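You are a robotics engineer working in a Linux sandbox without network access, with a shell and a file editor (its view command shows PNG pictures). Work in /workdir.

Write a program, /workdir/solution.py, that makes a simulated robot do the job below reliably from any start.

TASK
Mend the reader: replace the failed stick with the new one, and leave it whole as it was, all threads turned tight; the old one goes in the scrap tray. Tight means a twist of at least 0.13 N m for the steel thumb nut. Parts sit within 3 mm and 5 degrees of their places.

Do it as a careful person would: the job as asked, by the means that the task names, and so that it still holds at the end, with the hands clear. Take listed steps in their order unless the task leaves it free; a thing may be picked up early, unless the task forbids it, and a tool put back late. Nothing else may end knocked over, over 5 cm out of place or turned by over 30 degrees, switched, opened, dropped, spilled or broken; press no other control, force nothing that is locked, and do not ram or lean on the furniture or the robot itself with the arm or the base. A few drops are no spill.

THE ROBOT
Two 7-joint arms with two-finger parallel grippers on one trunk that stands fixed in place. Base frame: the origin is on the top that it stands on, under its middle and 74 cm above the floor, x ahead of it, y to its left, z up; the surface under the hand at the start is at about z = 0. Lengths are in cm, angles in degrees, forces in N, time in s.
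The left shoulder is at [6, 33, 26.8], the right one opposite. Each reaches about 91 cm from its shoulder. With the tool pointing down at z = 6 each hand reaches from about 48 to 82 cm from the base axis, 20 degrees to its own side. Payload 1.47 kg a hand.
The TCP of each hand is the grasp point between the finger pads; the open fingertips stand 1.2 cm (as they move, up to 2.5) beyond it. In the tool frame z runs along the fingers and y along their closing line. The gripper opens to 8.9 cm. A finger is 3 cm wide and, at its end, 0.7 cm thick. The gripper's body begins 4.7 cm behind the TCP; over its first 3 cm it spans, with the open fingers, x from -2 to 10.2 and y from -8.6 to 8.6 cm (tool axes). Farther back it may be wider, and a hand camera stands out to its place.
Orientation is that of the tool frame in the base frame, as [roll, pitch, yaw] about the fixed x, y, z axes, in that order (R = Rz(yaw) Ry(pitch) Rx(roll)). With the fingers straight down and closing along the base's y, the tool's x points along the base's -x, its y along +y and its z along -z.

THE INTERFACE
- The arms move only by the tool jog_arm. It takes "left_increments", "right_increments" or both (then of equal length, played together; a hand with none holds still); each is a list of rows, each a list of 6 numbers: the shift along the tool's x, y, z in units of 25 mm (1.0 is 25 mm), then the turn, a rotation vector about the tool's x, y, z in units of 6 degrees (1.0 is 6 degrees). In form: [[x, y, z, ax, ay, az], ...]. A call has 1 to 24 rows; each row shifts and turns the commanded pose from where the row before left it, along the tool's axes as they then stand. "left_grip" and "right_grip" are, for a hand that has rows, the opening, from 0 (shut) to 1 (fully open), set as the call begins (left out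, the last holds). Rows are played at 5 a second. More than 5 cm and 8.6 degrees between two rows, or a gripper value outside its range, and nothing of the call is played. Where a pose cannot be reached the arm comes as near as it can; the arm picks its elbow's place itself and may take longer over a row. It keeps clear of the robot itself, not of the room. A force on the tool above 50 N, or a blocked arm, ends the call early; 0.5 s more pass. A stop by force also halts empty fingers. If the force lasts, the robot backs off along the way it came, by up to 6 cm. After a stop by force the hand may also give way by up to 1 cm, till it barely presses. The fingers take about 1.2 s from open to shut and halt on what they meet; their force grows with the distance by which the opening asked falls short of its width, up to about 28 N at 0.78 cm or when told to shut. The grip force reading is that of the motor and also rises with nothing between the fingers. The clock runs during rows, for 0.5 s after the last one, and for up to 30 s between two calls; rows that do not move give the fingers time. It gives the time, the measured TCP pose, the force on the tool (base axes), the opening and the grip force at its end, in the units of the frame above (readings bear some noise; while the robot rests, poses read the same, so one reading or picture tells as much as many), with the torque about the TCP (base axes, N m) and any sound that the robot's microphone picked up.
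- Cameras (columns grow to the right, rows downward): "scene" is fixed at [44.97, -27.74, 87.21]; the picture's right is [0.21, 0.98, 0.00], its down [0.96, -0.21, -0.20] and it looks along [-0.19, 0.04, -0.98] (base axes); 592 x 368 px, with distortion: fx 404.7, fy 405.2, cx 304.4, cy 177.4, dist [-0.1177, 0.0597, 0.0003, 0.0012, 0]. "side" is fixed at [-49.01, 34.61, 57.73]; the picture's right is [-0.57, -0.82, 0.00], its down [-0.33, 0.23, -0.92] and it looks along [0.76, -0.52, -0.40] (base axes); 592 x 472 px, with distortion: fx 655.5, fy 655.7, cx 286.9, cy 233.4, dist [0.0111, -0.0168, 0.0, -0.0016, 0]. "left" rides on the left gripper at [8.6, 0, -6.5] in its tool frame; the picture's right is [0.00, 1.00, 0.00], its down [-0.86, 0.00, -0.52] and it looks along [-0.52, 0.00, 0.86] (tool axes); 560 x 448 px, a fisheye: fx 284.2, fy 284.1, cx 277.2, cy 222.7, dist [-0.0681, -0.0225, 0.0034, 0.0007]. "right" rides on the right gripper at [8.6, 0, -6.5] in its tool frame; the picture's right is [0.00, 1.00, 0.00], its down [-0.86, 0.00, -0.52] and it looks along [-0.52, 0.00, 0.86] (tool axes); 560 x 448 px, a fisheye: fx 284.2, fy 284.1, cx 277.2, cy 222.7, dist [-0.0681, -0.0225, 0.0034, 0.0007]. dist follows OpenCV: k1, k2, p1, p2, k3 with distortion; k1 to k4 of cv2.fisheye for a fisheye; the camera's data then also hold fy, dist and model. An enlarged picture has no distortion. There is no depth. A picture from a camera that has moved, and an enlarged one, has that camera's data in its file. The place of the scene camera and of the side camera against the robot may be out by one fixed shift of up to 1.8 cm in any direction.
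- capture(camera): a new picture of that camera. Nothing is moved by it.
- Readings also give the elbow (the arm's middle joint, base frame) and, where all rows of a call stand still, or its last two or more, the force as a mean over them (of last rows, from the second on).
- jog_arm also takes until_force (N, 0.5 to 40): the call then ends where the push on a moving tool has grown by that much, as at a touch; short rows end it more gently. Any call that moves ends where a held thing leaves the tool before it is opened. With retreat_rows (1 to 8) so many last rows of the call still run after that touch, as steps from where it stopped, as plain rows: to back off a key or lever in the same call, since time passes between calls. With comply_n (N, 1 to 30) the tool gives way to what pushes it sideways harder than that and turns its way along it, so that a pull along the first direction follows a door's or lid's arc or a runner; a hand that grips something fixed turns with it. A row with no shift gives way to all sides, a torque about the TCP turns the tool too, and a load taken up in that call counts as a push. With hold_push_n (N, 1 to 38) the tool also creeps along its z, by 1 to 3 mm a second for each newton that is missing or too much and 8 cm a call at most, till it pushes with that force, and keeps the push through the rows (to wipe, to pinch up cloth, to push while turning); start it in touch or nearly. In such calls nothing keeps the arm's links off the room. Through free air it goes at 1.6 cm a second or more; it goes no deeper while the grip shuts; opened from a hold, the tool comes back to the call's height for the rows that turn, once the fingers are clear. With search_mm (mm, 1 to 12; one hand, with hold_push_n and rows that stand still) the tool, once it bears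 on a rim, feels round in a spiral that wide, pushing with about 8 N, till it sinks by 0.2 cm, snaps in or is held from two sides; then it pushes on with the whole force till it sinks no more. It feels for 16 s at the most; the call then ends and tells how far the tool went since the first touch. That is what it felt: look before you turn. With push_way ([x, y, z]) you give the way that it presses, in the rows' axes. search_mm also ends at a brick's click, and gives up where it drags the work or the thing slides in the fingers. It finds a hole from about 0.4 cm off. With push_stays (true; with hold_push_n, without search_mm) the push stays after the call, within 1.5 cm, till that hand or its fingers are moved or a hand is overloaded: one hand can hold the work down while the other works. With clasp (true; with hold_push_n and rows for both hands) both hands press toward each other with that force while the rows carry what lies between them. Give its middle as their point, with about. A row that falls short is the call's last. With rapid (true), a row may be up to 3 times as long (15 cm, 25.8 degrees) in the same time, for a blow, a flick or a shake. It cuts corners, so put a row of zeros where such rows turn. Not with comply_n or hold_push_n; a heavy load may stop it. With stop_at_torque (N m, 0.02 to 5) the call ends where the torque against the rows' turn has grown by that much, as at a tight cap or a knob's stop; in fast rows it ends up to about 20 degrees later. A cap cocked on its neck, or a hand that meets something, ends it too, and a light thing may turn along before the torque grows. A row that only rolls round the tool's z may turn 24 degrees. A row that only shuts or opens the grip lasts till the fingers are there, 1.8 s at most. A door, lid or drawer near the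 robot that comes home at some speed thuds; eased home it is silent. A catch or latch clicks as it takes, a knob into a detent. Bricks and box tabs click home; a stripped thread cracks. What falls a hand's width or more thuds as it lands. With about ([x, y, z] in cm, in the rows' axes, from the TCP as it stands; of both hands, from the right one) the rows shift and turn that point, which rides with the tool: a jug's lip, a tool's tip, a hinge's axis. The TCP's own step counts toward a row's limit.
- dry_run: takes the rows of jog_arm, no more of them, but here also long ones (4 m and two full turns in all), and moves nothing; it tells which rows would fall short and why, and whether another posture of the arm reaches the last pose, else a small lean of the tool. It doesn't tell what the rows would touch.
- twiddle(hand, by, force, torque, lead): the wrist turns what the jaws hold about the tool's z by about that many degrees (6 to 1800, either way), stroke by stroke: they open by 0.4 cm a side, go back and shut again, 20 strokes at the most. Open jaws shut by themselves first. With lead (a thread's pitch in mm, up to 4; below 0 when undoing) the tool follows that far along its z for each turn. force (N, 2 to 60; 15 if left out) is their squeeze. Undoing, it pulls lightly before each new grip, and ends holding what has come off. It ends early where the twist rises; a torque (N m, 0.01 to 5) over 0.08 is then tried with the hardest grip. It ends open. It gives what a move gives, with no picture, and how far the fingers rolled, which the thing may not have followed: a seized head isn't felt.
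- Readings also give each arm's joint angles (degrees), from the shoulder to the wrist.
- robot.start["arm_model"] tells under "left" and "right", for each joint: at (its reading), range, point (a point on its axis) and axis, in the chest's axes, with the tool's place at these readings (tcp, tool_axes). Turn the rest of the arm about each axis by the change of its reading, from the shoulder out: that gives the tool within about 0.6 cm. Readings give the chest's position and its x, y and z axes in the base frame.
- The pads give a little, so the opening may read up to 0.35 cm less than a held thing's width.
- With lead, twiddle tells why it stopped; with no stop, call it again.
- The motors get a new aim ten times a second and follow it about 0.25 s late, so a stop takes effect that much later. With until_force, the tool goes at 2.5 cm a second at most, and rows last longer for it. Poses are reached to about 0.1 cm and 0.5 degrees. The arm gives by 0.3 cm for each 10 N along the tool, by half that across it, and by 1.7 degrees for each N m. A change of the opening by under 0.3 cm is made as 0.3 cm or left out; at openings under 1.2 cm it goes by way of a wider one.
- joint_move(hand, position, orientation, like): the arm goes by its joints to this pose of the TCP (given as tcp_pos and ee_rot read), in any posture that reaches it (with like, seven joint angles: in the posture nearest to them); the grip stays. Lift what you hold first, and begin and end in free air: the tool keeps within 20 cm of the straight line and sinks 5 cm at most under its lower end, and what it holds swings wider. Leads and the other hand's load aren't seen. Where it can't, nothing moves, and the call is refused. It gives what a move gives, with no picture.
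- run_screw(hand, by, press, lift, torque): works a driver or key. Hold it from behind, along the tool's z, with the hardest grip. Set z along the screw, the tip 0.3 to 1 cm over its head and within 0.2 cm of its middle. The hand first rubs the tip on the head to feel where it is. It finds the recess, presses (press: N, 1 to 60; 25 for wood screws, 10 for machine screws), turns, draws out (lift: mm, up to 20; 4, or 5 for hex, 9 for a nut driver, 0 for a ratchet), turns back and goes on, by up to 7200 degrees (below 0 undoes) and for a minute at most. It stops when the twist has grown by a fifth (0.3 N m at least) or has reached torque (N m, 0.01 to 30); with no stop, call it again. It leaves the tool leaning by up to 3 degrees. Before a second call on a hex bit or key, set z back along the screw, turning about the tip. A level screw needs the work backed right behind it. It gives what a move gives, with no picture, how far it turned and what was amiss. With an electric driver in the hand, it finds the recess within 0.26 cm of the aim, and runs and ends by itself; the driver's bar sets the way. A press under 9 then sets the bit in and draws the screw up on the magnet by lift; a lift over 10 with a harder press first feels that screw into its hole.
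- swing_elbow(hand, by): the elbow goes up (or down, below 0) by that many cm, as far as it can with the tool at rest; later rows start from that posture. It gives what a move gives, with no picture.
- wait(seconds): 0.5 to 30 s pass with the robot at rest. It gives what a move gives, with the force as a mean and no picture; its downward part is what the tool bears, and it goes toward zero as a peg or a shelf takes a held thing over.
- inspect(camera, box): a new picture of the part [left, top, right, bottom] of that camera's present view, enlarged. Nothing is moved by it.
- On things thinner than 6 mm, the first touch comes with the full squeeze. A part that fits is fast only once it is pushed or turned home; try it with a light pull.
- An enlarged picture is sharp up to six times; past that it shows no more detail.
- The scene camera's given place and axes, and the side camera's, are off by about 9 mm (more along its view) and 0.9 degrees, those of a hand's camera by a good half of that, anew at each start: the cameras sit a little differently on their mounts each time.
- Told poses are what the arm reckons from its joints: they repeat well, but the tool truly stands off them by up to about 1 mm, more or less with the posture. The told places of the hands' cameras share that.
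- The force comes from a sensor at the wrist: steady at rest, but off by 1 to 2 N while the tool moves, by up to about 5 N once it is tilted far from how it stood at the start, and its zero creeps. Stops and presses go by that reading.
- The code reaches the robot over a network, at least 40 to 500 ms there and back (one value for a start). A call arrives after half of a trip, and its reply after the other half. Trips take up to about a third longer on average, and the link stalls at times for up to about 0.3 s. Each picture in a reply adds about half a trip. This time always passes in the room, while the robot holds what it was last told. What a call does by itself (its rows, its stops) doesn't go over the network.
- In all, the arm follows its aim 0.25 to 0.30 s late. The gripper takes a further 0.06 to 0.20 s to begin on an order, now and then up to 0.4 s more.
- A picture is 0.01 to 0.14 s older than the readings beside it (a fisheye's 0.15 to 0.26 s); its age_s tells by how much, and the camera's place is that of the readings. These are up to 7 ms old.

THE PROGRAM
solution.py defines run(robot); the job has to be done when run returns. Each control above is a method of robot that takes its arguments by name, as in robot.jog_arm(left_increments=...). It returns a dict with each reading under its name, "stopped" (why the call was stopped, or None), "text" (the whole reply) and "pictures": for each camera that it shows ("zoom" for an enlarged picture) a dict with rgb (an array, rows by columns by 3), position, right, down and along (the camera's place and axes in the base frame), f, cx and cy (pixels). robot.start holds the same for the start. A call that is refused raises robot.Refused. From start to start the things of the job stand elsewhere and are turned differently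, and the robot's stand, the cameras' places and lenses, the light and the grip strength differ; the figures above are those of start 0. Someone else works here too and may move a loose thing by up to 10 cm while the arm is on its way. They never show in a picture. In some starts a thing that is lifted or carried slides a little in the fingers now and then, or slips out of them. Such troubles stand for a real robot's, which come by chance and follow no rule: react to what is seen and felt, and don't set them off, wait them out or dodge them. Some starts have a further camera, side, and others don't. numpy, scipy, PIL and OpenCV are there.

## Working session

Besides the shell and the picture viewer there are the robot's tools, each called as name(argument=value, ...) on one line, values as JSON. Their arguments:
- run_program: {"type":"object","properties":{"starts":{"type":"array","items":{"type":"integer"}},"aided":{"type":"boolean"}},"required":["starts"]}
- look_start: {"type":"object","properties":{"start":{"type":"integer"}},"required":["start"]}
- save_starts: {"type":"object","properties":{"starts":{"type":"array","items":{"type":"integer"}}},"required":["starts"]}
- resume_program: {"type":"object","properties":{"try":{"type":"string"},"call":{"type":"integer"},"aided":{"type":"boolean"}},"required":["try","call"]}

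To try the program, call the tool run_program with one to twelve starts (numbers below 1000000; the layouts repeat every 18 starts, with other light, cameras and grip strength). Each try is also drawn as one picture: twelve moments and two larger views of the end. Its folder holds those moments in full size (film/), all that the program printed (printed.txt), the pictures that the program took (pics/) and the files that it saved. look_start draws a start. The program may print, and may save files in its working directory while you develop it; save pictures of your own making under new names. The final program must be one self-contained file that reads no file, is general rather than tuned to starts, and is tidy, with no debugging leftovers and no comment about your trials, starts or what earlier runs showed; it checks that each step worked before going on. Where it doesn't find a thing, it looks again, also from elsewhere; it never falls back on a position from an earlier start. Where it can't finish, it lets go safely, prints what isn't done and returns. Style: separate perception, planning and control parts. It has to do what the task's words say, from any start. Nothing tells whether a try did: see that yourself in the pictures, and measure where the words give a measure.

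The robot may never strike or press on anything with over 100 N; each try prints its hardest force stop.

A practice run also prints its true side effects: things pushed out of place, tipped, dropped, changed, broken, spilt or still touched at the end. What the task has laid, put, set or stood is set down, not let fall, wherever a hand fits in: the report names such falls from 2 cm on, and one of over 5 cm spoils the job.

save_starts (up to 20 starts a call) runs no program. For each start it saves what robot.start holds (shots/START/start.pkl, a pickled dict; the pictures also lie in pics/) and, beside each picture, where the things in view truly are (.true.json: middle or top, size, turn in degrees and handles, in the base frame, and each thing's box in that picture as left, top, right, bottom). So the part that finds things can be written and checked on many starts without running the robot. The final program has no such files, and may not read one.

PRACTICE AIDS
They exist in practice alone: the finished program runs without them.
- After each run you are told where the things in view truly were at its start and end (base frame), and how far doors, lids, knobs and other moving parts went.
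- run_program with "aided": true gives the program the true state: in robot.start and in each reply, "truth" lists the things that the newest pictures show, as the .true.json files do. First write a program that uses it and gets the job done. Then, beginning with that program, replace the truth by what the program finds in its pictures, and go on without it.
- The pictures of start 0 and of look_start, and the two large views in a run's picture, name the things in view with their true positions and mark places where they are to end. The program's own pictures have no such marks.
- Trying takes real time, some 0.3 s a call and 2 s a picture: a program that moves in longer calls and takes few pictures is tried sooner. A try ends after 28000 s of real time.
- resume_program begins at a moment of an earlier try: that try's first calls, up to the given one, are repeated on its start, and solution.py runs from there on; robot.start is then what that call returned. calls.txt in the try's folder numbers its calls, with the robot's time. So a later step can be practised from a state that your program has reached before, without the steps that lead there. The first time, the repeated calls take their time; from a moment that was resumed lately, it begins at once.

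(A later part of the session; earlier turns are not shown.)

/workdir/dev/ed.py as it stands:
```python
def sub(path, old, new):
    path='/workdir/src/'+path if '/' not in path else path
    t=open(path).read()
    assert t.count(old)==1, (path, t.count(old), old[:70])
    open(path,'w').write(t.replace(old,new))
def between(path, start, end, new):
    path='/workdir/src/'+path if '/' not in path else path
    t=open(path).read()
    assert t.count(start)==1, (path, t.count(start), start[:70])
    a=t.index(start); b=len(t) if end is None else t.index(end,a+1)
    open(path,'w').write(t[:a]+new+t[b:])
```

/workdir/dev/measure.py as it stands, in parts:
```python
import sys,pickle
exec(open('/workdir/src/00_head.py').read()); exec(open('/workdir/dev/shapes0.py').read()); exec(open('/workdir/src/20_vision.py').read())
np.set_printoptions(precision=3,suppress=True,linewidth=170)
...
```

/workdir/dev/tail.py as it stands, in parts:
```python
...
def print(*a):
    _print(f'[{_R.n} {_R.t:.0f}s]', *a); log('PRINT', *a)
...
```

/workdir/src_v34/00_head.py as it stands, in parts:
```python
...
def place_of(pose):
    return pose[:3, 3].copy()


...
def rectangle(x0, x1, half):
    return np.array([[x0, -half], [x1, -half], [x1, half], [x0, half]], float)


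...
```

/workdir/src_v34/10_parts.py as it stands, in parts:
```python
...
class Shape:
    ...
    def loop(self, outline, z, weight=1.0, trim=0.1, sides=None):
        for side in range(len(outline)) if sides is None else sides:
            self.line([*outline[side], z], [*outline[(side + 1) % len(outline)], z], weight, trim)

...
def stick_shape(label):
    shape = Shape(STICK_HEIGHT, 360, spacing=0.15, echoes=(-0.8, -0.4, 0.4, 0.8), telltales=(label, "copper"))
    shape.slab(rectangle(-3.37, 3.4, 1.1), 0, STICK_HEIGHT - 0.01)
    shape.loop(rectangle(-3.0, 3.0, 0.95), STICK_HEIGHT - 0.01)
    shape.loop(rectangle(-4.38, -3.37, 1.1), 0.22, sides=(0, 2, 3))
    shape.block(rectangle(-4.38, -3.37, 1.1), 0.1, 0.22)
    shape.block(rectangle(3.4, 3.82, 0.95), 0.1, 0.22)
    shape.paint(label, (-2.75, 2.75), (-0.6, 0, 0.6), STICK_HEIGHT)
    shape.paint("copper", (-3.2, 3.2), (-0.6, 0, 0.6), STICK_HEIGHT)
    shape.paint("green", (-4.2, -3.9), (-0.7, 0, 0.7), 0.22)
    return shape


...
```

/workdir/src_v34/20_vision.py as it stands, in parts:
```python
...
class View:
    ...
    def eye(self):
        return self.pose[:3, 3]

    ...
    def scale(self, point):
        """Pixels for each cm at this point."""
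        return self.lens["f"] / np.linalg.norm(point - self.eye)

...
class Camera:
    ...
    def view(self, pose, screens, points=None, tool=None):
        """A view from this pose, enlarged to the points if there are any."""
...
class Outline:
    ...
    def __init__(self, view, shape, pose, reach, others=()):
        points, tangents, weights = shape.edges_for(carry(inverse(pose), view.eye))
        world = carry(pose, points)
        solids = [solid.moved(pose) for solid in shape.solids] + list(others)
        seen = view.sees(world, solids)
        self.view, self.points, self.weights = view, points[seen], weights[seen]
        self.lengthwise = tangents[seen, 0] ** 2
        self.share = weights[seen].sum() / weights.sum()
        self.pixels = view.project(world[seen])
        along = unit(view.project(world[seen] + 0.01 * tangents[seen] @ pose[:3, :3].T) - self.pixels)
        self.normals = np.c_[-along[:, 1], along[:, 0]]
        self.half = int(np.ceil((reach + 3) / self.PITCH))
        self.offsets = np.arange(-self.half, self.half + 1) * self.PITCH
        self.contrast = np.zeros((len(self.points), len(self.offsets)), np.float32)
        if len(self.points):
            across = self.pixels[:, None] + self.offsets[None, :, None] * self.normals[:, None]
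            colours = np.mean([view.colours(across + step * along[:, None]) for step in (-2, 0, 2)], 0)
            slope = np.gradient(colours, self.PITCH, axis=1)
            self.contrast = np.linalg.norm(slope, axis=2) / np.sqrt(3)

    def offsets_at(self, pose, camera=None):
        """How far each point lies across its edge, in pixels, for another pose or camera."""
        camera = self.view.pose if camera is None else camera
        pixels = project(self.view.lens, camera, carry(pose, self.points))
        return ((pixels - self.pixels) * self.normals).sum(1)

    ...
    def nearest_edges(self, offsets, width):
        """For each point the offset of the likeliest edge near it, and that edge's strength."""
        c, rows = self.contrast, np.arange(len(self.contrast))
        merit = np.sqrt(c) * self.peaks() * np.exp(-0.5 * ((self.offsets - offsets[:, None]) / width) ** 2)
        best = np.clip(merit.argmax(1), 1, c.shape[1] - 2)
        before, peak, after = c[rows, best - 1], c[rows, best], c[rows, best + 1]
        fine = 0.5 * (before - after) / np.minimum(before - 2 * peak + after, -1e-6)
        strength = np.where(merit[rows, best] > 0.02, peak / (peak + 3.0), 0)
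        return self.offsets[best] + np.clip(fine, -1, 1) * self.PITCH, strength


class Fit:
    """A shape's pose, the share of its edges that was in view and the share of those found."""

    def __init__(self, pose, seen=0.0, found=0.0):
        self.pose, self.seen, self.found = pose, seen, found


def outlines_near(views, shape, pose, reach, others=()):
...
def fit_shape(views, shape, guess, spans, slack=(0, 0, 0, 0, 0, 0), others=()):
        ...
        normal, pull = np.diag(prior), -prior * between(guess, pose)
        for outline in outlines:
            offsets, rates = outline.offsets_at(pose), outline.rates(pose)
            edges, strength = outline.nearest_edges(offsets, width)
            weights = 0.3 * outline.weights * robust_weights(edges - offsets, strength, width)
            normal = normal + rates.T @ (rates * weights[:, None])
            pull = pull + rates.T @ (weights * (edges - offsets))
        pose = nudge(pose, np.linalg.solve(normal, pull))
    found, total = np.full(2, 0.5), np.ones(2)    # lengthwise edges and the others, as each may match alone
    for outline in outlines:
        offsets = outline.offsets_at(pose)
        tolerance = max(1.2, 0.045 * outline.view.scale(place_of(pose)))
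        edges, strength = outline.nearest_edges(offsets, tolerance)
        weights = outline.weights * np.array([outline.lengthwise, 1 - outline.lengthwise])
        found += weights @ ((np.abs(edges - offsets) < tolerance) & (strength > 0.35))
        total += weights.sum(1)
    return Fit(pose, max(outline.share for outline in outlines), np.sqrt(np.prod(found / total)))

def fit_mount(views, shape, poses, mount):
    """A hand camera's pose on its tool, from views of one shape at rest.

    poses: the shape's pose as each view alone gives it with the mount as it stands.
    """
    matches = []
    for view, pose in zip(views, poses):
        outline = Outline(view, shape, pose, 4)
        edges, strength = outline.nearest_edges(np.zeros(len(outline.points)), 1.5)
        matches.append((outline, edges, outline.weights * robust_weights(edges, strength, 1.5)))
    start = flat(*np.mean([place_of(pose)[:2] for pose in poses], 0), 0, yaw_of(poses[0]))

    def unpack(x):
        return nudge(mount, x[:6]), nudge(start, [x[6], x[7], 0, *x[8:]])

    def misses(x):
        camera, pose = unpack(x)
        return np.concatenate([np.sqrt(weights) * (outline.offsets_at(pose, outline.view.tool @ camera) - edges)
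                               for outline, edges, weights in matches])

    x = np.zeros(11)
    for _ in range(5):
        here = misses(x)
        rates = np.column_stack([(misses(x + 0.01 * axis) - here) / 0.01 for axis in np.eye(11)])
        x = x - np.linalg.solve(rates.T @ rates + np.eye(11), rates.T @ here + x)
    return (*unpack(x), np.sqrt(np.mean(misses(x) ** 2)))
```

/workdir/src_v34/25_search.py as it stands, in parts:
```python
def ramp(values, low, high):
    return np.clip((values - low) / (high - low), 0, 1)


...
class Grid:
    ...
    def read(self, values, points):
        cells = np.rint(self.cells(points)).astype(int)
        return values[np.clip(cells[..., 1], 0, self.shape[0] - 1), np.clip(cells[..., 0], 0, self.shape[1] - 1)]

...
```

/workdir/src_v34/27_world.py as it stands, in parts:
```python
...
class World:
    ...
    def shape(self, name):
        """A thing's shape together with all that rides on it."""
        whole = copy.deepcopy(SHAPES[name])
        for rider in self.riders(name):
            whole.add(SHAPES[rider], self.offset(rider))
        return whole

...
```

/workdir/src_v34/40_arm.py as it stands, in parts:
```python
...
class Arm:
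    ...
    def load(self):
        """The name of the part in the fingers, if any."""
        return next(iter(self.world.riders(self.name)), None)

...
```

```bash
cd /workdir && grep -E " FALLEN|SEARCH_FALLEN|PRINT|MOVE_PART|CONFIRM" runs/034_start46/log.txt | sed -e 's/  */ /g; s/\[ /[/g; s/array//g' | cut -c1-150 | sed -n '8,200p' | grep -v -E "MOVE_PART True|CONFIRM True" | head -90
```

```text
 606 1049.9 PRINT Trouble: the first nut slipped out of the fingers; looking for it.
 609 1053.7 SEARCH_FALLEN first nut [13.61 12.28] [([12.91, 14.58, 0. ]), ([19.11, 10.98, 3.2 ]), ([23.71, 11.28, 2.2 ]), ([22.91, 23.73, 3.26]), ([21
 610 1053.7 FALLEN first nut right 1 0.59 [12.51 15.36 -0.41] yaw 10.5 lean 25.5 moved [-0.4 0.79 -0.41 -11.15 -22.96 7.77] ERR [0.09 0.35 -1.01] yaw 
 611 1053.7 FALLEN first nut right 1 0.28 [19.47 11.01 2.65] yaw -5.0 lean 21.3 moved [0.36 0.03 -0.55 -1.84 -21.21 -5.08] ERR [7.08 -4.06 2.07] yaw 1
 612 1053.7 FALLEN first nut right 1 0.25 [23.5 11.17 2.3 ] yaw -26.1 lean 10.1 moved [-0.21 -0.11 0.1 -4.76 8.96 -25.55] ERR [11.39 -3.9 1.75] yaw -6
 613 1053.7 FALLEN first nut right 1 0.68 [22.61 24.27 2.68] yaw -98.4 lean 118.9 moved [-0.58 0.3 -0.55 -1.2 -28.92 3.98] ERR [10.41 8.69 1.31] yaw -
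 614 1053.7 FALLEN first nut right 1 0.13 [22.48 11.17 8.4 ] yaw -158.1 lean 87.6 moved [2.34 -0.29 0.52 2.24 2.38 0.91] ERR [10.83 -3.91 7.32] yaw 41
 615 1053.7 FALLEN first nut right 1 0.55 [23.68 22.06 6.07] yaw -61.5 lean 58.7 moved [0.01 -0.31 0.3 -9.84 32.83 11.04] ERR [11.47 7.43 5.26] yaw -4
 616 1053.7 FALLEN first nut right 1 0.65 [23.25 12.23 -2.86] yaw -9.7 lean 87.9 moved [-3.92 0.14 0.15 -14.52 3.63 11.57] ERR [11.05 -2.32 -3.94] yaw
 618 1062.0 FALLEN first nut right 2 0.22 [22.24 25.74 0.09] yaw -67.0 lean 120.7 moved [-2.94 0.58 -0.03 -1.97 -1.9 -16.56] ERR [10.02 10.17 -1.29] y
 621 1072.3 FALLEN first nut right 2 0.20 [22.6 24.85 1.64] yaw -94.7 lean 118.9 moved [-1.19 0.1 0. 0.22 0.04 -1.82] ERR [10.4 9.27 0.27] yaw -74.7 t
 623 1075.7 SEARCH_FALLEN first nut [19.61 12.28] [([24.31, 22.18, 0. ]), ([13.21, 14.58, 0. ]), ([18.91, 9.98, 1.2 ]), ([22.41, 22.98, 2.2 ]), ([9.04
 624 1075.7 FALLEN first nut right 1 0.55 [24.27 21.39 0.92] yaw 2.3 lean 2.9 moved [-0.04 -0.79 0.92 -2.86 0.02 2.29] ERR [12.07 6.32 0.37] yaw 22.3 
 625 1075.7 FALLEN first nut right 1 0.58 [12.29 15.64 -0.67] yaw 5.0 lean 20.5 moved [-0.92 1.06 -0.67 -3.77 -20.11 4.14] ERR [-0.1 0.57 -1.26] yaw 2
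 626 1075.7 FALLEN first nut right 1 0.14 [18.84 9.61 1.81] yaw 2.2 lean 24.4 moved [-0.07 -0.37 0.61 6.59 -23.55 3.48] ERR [6.43 -5.56 1.21] yaw 22.2
 627 1075.7 FALLEN first nut right 1 0.35 [22.89 22.66 1.9 ] yaw -4.4 lean 21.7 moved [0.48 -0.32 -0.3 -21.29 -4.13 -5.31] ERR [10.66 7.76 1.31] yaw 1
 628 1075.7 FALLEN first nut right 1 0.56 [7.75 2.28 4.94] yaw 39.3 lean 133.9 moved [-1.12 0.08 -1.53 -3.24 -44.44 -8.68] ERR [-4.08 -12.68 3.45] yaw
 629 1075.7 FALLEN first nut right 1 0.86 [23.51 10.78 2.38] yaw 83.6 lean 92.5 moved [-3.68 -1. -0.05 2.89 -2.17 -15.81] ERR [11.86 -4.3 1.26] yaw -7
 630 1075.7 FALLEN first nut right 1 0.74 [22.02 23.04 3.97] yaw 39.9 lean 100.6 moved [0.71 0.01 0.04 -14.01 -11.69 -7.28] ERR [10.36 7.94 2.77] yaw 
 631 1075.7 FALLEN first nut right 1 0.59 [11.21 16.11 -0.79] yaw -36.3 lean 123.7 moved [-1.85 -1.06 -1.81 -6.34 -33.34 10.86] ERR [-0.56 0.87 -2.19]
 633 1084.6 FALLEN first nut right 2 0.14 [23.45 11.17 0.96] yaw 83.9 lean 92.5 moved [-1.26 -0.77 0.02 0.24 0.13 0.38] ERR [11.8 -3.9 -0.16] yaw -76.
 636 1094.8 FALLEN first nut right 2 0.13 [23.5 10.86 2.14] yaw 81.0 lean 92.3 moved [-0.21 -0.14 0.01 -0.01 0.25 4.73] ERR [11.85 -4.22 1.02] yaw -79
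 638 1098.4 SEARCH_FALLEN first nut [10.61 17.48] [([12.41, 15.18, 0. ]), ([-0.19, 27.38, 5. ]), ([4.41, 27.48, 0. ]), ([8.81, 28.08, 1.2 ]), ([4.75, 
 639 1098.4 FALLEN first nut right 1 0.72 [13.82 14.47 -3.45] yaw -2.1 lean 12.1 moved [1.41 -0.71 -3.45 2.08 -11.87 -1.82] ERR [1.51 -0.65 -4.01] yaw
 640 1098.4 FALLEN first nut right 1 0.55 [-0.6 28.74 3.02] yaw 0.7 lean 13.7 moved [-0.41 1.36 -1.98 13.2 3.8 0.3 ] ERR [-12.76 13.51 2.46] yaw 20.7 
 641 1098.4 FALLEN first nut right 1 0.31 [4.35 29.01 -2.28] yaw 31.9 lean 21.0 moved [-0.06 1.53 -2.28 21.19 2.32 32.14] ERR [-7.77 13.73 -2.87] yaw 
 642 1098.4 FALLEN first nut right 1 0.37 [8.38 28.67 -0.99] yaw 16.9 lean 28.5 moved [-0.43 0.6 -2.19 2.63 28.43 14.91] ERR [-3.56 13.58 -1.61] yaw 3
 643 1098.4 FALLEN first nut right 1 0.66 [4.43 27.8 1.03] yaw -103.1 lean 114.0 moved [-1.23 0.44 -0.39 -1.46 -24. -1.1 ] ERR [-7.91 12.22 -0.3 ] yaw
 644 1098.4 FALLEN first nut right 1 0.65 [6.79 26.54 3.97] yaw -118.6 lean 109.4 moved [1.71 0.6 -0.4 -1.8 -19.41 17.88] ERR [-5.27 10.94 2.69] yaw 8
 645 1098.4 FALLEN first nut right 1 0.95 [12.54 15.59 0.76] yaw -164.8 lean 91.4 moved [-0.3 0.12 -0.32 11.04 -1.55 1.87] ERR [0.16 -0.03 -0.35] yaw 
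 647 1106.5 FALLEN first nut right 2 0.90 [12.41 15.62 1.09] yaw -115.3 lean 91.1 moved [0.33 0.12 -0. 0.13 0.29 -1.89] ERR [0.03 0. -0.02] yaw 84.7 t
 652 1124.7 FALLEN first nut right 3 0.87 [12.46 15.57 1.16] yaw 154.3 lean 89.6 moved [0.07 -0.06 0.04 -1.19 1.55 4.39] ERR [0.07 -0.05 0.07] yaw -5.
 670 1154.7 SEARCH_FALLEN first nut [44.1 2.52] [([43.4 , 2.02, 0. ]), ([53. , 1.92, 0. ]), ([51.2 , 2.82, 0. ]), ([51.5 , -1.48, 1.2 ]), ([43.31, 1.9
 671 1154.7 FALLEN first nut right 1 0.68 [43.32 1.84 -0.86] yaw 9.6 lean 2.0 moved [-0.08 -0.18 -0.86 -1.54 -1.32 9.62] ERR [-0.29 -0.35 -1.41] yaw 6
 672 1154.7 FALLEN first nut right 1 0.50 [53.53 1.32 -1.33] yaw -0.6 lean 15.0 moved [0.53 -0.59 -1.33 -14.66 2.94 -0.2 ] ERR [9.96 -0.74 -1.9 ] yaw 
 673 1154.7 FALLEN first nut right 1 0.30 [51.3 2.83 1.42] yaw 6.1 lean 2.5 moved [0.1 0.02 1.42 -1.7 -1.84 6.08] ERR [7.68 0.65 0.87] yaw 64.1 tilt 9
 674 1154.7 FALLEN first nut right 1 0.31 [51.88 -0.94 1.93] yaw -1.3 lean 39.3 moved [0.38 0.55 0.73 -39.19 -3.47 -2.64] ERR [8.26 -2.79 1.25] yaw 56
 675 1154.7 FALLEN first nut right 1 0.86 [43.07 1.86 0.96] yaw -48.7 lean 90.4 moved [-0.1 -0.12 -0.21 -12.5 -0.12 2.65] ERR [-0.06 -0.04 -0.14] yaw 
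 676 1154.7 FALLEN first nut right 1 0.75 [51.76 3.44 1.12] yaw 70.6 lean 78.6 moved [0.06 -0.06 -0.21 -1.23 11.4 -0.74] ERR [8.01 0.72 0.13] yaw -51.
 677 1154.7 FALLEN first nut right 1 0.67 [51.22 4. 1.92] yaw 147.7 lean 99.4 moved [-0.34 0.02 0.13 5.15 -8.89 -12.76] ERR [7.58 2.34 0.73] yaw 25.7 
 678 1154.7 FALLEN first nut right 1 0.55 [53.41 1.95 2.47] yaw 128.9 lean 106.4 moved [0.21 0.48 -0.03 15.82 -16.56 -0.26] ERR [9.43 0.12 1.21] yaw 6
 680 1163.9 FALLEN first nut right 2 0.88 [43.1 1.94 1.1 ] yaw -64.3 lean 89.9 moved [0.13 -0.06 0.06 -0.15 0.55 -1.44] ERR [-0.04 0.04 0. ] yaw -6.3 
 680 1163.9 CONFIRM False cpu 5.5
 680 1163.9 MOVE_PART False cpu 10.0
 683 1174.4 FALLEN first nut right 3 0.82 [43.1 1.95 1.14] yaw -58.0 lean 89.8 moved [0.05 -0.01 0.01 0.48 0.03 16.68] ERR [-0.04 0.05 0.05] yaw 0.0 t
 702 1215.2 SEARCH_FALLEN first nut [36.15 -10.33] [([42.05, -9.83, 0. ]), ([35.95, -9.53, 0. ]), ([25.55, -6.23, 1.2 ]), ([35.95, -9.18, 1.06]), ([41
 703 1215.2 FALLEN first nut right 1 0.00 [41.94 -9.81 0. ] yaw -25.5 lean 2.3 moved [-0.12 0.01 0. -1.26 1.93 -25.48] ERR [-0.04 0.09 -0.05] yaw -37.
 704 1215.2 FALLEN first nut right 1 0.58 [35.81 -9.29 -0.9 ] yaw -10.7 lean 3.6 moved [-0.15 0.23 -0.9 0.01 -3.57 -10.64] ERR [-0.12 0.51 -1.45] yaw 
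 705 1215.2 FALLEN first nut right 1 0.37 [24.55 -5.95 1.13] yaw 0.9 lean 8.3 moved [-1. 0.28 -0.07 6.39 5.23 0.59] ERR [-11.3 3.79 0.57] yaw -1.1 til
 706 1215.2 FALLEN first nut right 1 0.93 [35.85 -9.16 1.08] yaw -1.9 lean 90.7 moved [0.02 0.11 -0.01 2.22 -0.48 -9.06] ERR [-0.03 0.09 -0.02] yaw -3
 707 1215.2 FALLEN first nut right 1 0.66 [41.48 -10.1 2.04] yaw -27.9 lean 103.1 moved [0.98 0.66 0.76 8.41 -12.42 -11.51] ERR [-0.32 -0.7 1.32] yaw 
 708 1215.2 FALLEN first nut right 1 0.13 [34.97 -20.63 5.94] yaw -90.3 lean 89.9 moved [3.68 -0.63 0.19 14.75 -3.01 23.72] ERR [-0.38 -10.83 4.84] ya
 709 1215.2 FALLEN first nut right 1 0.70 [24.92 -4.55 3.22] yaw 38.4 lean 116.4 moved [-0.04 -0.04 0.32 -8.38 -27.97 -14.69] ERR [-10.49 5.27 1.88] y
 711 1223.7 FALLEN first nut right 2 0.76 [35.85 -9.21 1.19] yaw -3.3 lean 90.7 moved [0.11 0.02 0.04 0.01 -0.05 1.65] ERR [-0.03 0.04 0.09] yaw -5.3 
 711 1223.7 CONFIRM False cpu 4.7
 711 1223.7 MOVE_PART False cpu 9.4
 714 1232.5 FALLEN first nut right 3 0.76 [35.84 -9.21 1.17] yaw 8.1 lean 90.8 moved [0.02 -0. -0. 0.08 0.13 7.99] ERR [-0.04 0.04 0.06] yaw 6.1 tilt 
 730 1264.3 SEARCH_FALLEN first nut [44.12 1.97] [([41.62, -9.03, 1.2 ]), ([43.62, 2.27, 0. ]), ([51.42, 1.07, 5. ]), ([50.52, 3.67, 0. ]), ([53.28, 5
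 731 1264.3 FALLEN first nut right 1 0.00 [42.04 -9.84 -0.04] yaw 13.1 lean 2.0 moved [0.42 -0.8 -1.24 1.55 -1.33 13.09] ERR [0.03 0.05 -0.09] yaw 1.1
 732 1264.3 FALLEN first nut right 1 0.55 [44.03 2.5 -1.13] yaw 2.3 lean 14.3 moved [0.41 0.24 -1.13 14.28 -1.23 2.45] ERR [0.42 0.07 -1.7 ] yaw -60.7
 733 1264.3 FALLEN first nut right 1 0.60 [49.9 1.22 6.34] yaw 1.5 lean 17.9 moved [-1.52 0.15 1.34 -10.38 14.61 2.81] ERR [6.44 -0.98 5.76] yaw -61.5
 734 1264.3 FALLEN first nut right 1 0.33 [50.47 3.63 1.59] yaw -18.9 lean 34.3 moved [-0.05 -0.04 1.59 5.2 -34. -15.18] ERR [6.56 1.32 0.95] yaw -81.
 735 1264.3 FALLEN first nut right 1 0.81 [54.74 5.41 -0.31] yaw -170.5 lean 92.1 moved [-1.37 -1.49 0.07 -7.68 1.25 50.09] ERR [11.21 2.57 -1.43] yaw
 736 1264.3 FALLEN first nut right 1 0.58 [52.79 -7.12 3.85] yaw 115.2 lean 50.7 moved [-0.41 -0.22 0.38 -0.61 39.46 7.34] ERR [10.87 2.37 3.6 ] yaw -
 737 1264.3 FALLEN first nut right 1 0.81 [55.06 4.31 0.28] yaw 2.6 lean 89.0 moved [-2.98 2.84 0.59 6.02 0.12 16.34] ERR [11.4 2.55 -0.81] yaw -60.4 
 738 1264.3 FALLEN first nut right 1 0.72 [50.29 3.6 2.2 ] yaw -5.9 lean 87.9 moved [-0.06 0.04 0.06 -6.98 2.59 8.3 ] ERR [6.61 1.84 1.12] yaw -68.9 t
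 743 1287.5 FALLEN first nut right 2 0.34 [54.9 4.29 0.48] yaw 2.8 lean 88.5 moved [0.14 -0.21 0.01 1.02 0.19 3.82] ERR [11.23 2.54 -0.61] yaw -60.2 t
 746 1298.7 FALLEN first nut right 2 0.26 [54.95 4.32 0.21] yaw 2.6 lean 88.0 moved [-0.1 -0.08 0.02 2.07 0.36 4.66] ERR [11.28 2.56 -0.87] yaw -60.4 
 748 1303.4 SEARCH_FALLEN first nut [50.12 1.97] [([42.12, -8.83, 1.2 ]), ([43.92, 2.07, 0. ]), ([57.52, -3.83, 2.2 ]), ([57.22, 0.77, 0. ]), ([56.5 ,
 749 1303.4 FALLEN first nut right 1 0.00 [42.03 -9.83 0. ] yaw -23.6 lean 1.3 moved [-0.09 -0.99 -1.2 1.21 -0.54 -23.56] ERR [0.02 0.06 -0.05] yaw -3
 750 1303.4 FALLEN first nut right 1 0.53 [44.06 1.63 -1.46] yaw -22.3 lean 3.7 moved [0.13 -0.43 -1.46 -0.26 -3.73 -22.29] ERR [0.42 -0.66 -2.01] yaw
 751 1303.4 FALLEN first nut right 1 0.85 [57.85 -3.86 -0.15] yaw -25.6 lean 49.0 moved [0.33 -0.03 -2.35 -15.5 46.65 -14.08] ERR [14.66 -6.09 -0.89] 
 752 1303.4 FALLEN first nut right 1 0.56 [55.75 1.44 2.69] yaw 2.7 lean 29.5 moved [-1.47 0.68 2.69 -3.32 -29.32 1.62] ERR [11.88 -0.83 2.07] yaw -60
 753 1303.4 FALLEN first nut right 1 0.67 [56.43 -6.27 4.61] yaw -131.3 lean 95.7 moved [0.35 0.11 0.01 2.17 -5.71 -1.81] ERR [13.97 3.34 3.96] yaw 36
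 754 1303.4 FALLEN first nut right 1 0.83 [60. 1. -0.] yaw 161.6 lean 120.2 moved [-1.06 -0.77 -0.88 -3.72 -30.13 18.42] ERR [15.95 -1.44 -1.38] yaw -
 755 1303.4 FALLEN first nut right 1 0.74 [61.32 -7.1 1.82] yaw -149.0 lean 118.6 moved [-0.44 -1.18 -0.38 -11.5 -29.23 -3.54] ERR [18.85 2.67 0.96] y
 756 1303.4 FALLEN first nut right 1 0.70 [54.09 3.62 3.56] yaw 100.4 lean 64.5 moved [-0.7 -0.06 0.18 0.5 25.69 -9.28] ERR [10.76 0.9 2.69] yaw 37.4 
 756 1303.4 PRINT Trouble: no hand reaches there; trying another way.
 756 1303.4 PRINT Trouble: no hand reaches there; trying another way.
 756 1303.4 PRINT Trouble: no hand reaches there; trying another way.
 756 1303.4 PRINT Trouble: no hand reaches there; trying another way.
 756 1303.4 PRINT Trouble: no hand reaches there; trying another way.
 756 1303.4 PRINT Trouble: no hand reaches there; trying another way.
 756 1303.4 PRINT Could not put the first nut on: the first nut does not go into its place.
 762 1329.1 PRINT Not done: put the first nut on; tighten the first nut; put the second nut on; tighten the second nut; check the work.
```

```bash
cd /workdir && cat dev/ed.py && cat > /tmp/e1.py <<'E'
exec(open('/workdir/dev/ed.py').read())
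sub('10_parts.py','''    shape.loop(rectangle(-4.38, -3.37, 1.1), 0.22, sides=(0, 2, 3))
''','''    shape.loop(rectangle(-4.38, -3.37, 1.1), 0.22, 2.2, sides=(0, 2, 3))      # only the ends show which way it lies
    shape.loop(rectangle(3.4, 3.82, 0.95), 0.22, 2.2, sides=(0, 1, 2))
''')
sub('20_vision.py','''        self.lengthwise = tangents[seen, 0] ** 2
''','')
between('20_vision.py','''    found, total = np.full(2, 0.5), np.ones(2)''','''def fit_mount''','''    return Fit(pose, max(outline.share for outline in outlines), min(outline.match(pose) for outline in outlines))


''')
sub('20_vision.py','''        return self.offsets[best] + np.clip(fine, -1, 1) * self.PITCH, strength
''','''        return self.offsets[best] + np.clip(fine, -1, 1) * self.PITCH, strength

    def match(self, pose):
        """The share of the points that lie on edges; a match of parallel edges alone counts for little."""
        offsets, tolerance = self.offsets_at(pose), max(1.2, 0.045 * self.view.scale(place_of(pose)))
        edges, strength = self.nearest_edges(offsets, tolerance)
        hits = (np.abs(edges - offsets) < tolerance) & (strength > 0.35)
        found, total = ((self.normals.T * weights) @ self.normals for weights in (self.weights * hits, self.weights))
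        return (np.linalg.det(found + 0.5 * np.eye(2)) / np.linalg.det(total + np.eye(2))) ** 0.5
''')
E
python3 /tmp/e1.py && sed -n '/^def fit_shape/,/^def fit_mount/p' src/20_vision.py | tail -8 && cp /tmp/table.pkl /tmp/table_old.pkl && python3 dev/t_table.py 032 033 034 && cat > /tmp/t7.py <<'E'
exec(open('/workdir/dev/offline.py').read())
A=pickle.load(open('/tmp/table_old.pkl','rb')); B=pickle.load(open('/tmp/table.pkl','rb'))
for name in ('reader','hood','heat sink','nut','plug','stick'):
  for lab,sel in (('good',lambda r:r['hand'] and r['err']<.25 and r['seen']>.05),('bad',lambda r:r['hand'] and r['err']>1.5)):
    X=np.array([(a['found']*ramp(a['colour'],.1,.7),b['found']*ramp(b['colour'],.1,.7)) for a,b in zip(A,B) if name in a['name'] and sel(a)])
    if len(X): print(name,lab,len(X),*[np.percentile(X[:,k],[0,2,10,50] if lab=='good' else [50,90,98,100]) for k in (0,1)])
E
python3 /tmp/t7.py
```

```text
def sub(path, old, new):
    path='/workdir/src/'+path if '/' not in path else path
    t=open(path).read()
    assert t.count(old)==1, (path, t.count(old), old[:70])
    open(path,'w').write(t.replace(old,new))
def between(path, start, end, new):
    path='/workdir/src/'+path if '/' not in path else path
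    t=open(path).read()
    assert t.count(start)==1, (path, t.count(start), start[:70])
    a=t.index(start); b=len(t) if end is None else t.index(end,a+1)
    open(path,'w').write(t[:a]+new+t[b:])
            weights = 0.3 * outline.weights * robust_weights(edges - offsets, strength, width)
            normal = normal + rates.T @ (rates * weights[:, None])
            pull = pull + rates.T @ (weights * (edges - offsets))
        pose = nudge(pose, np.linalg.solve(normal, pull))
    return Fit(pose, max(outline.share for outline in outlines), min(outline.match(pose) for outline in outlines))


def fit_mount(views, shape, poses, mount):
2098
reader good 701 [0.42 0.6  0.74 0.89] [0.42 0.6  0.72 0.9 ]
reader bad 185 [0.23 0.33 0.45 0.91] [0.23 0.34 0.45 0.91]
hood good 70 [0.8  0.83 0.91 0.96] [0.8  0.83 0.9  0.96]
heat sink good 90 [0.79 0.82 0.88 0.96] [0.79 0.82 0.88 0.96]
heat sink bad 14 [0.41 0.7  0.83 0.86] [0.41 0.7  0.83 0.86]
nut good 203 [0.   0.42 0.83 0.97] [0.   0.41 0.83 0.97]
nut bad 67 [0.55 0.77 0.87 0.98] [0.35 0.63 0.79 0.88]
plug good 96 [0.41 0.45 0.61 0.87] [0.33 0.45 0.61 0.87]
plug bad 34 [0.   0.11 0.38 0.51] [0.   0.1  0.4  0.55]
stick good 151 [0.5  0.55 0.75 0.99] [0.48 0.54 0.74 0.96]
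stick bad 32 [0.   0.3  0.33 0.34] [0.   0.25 0.29 0.29]
```

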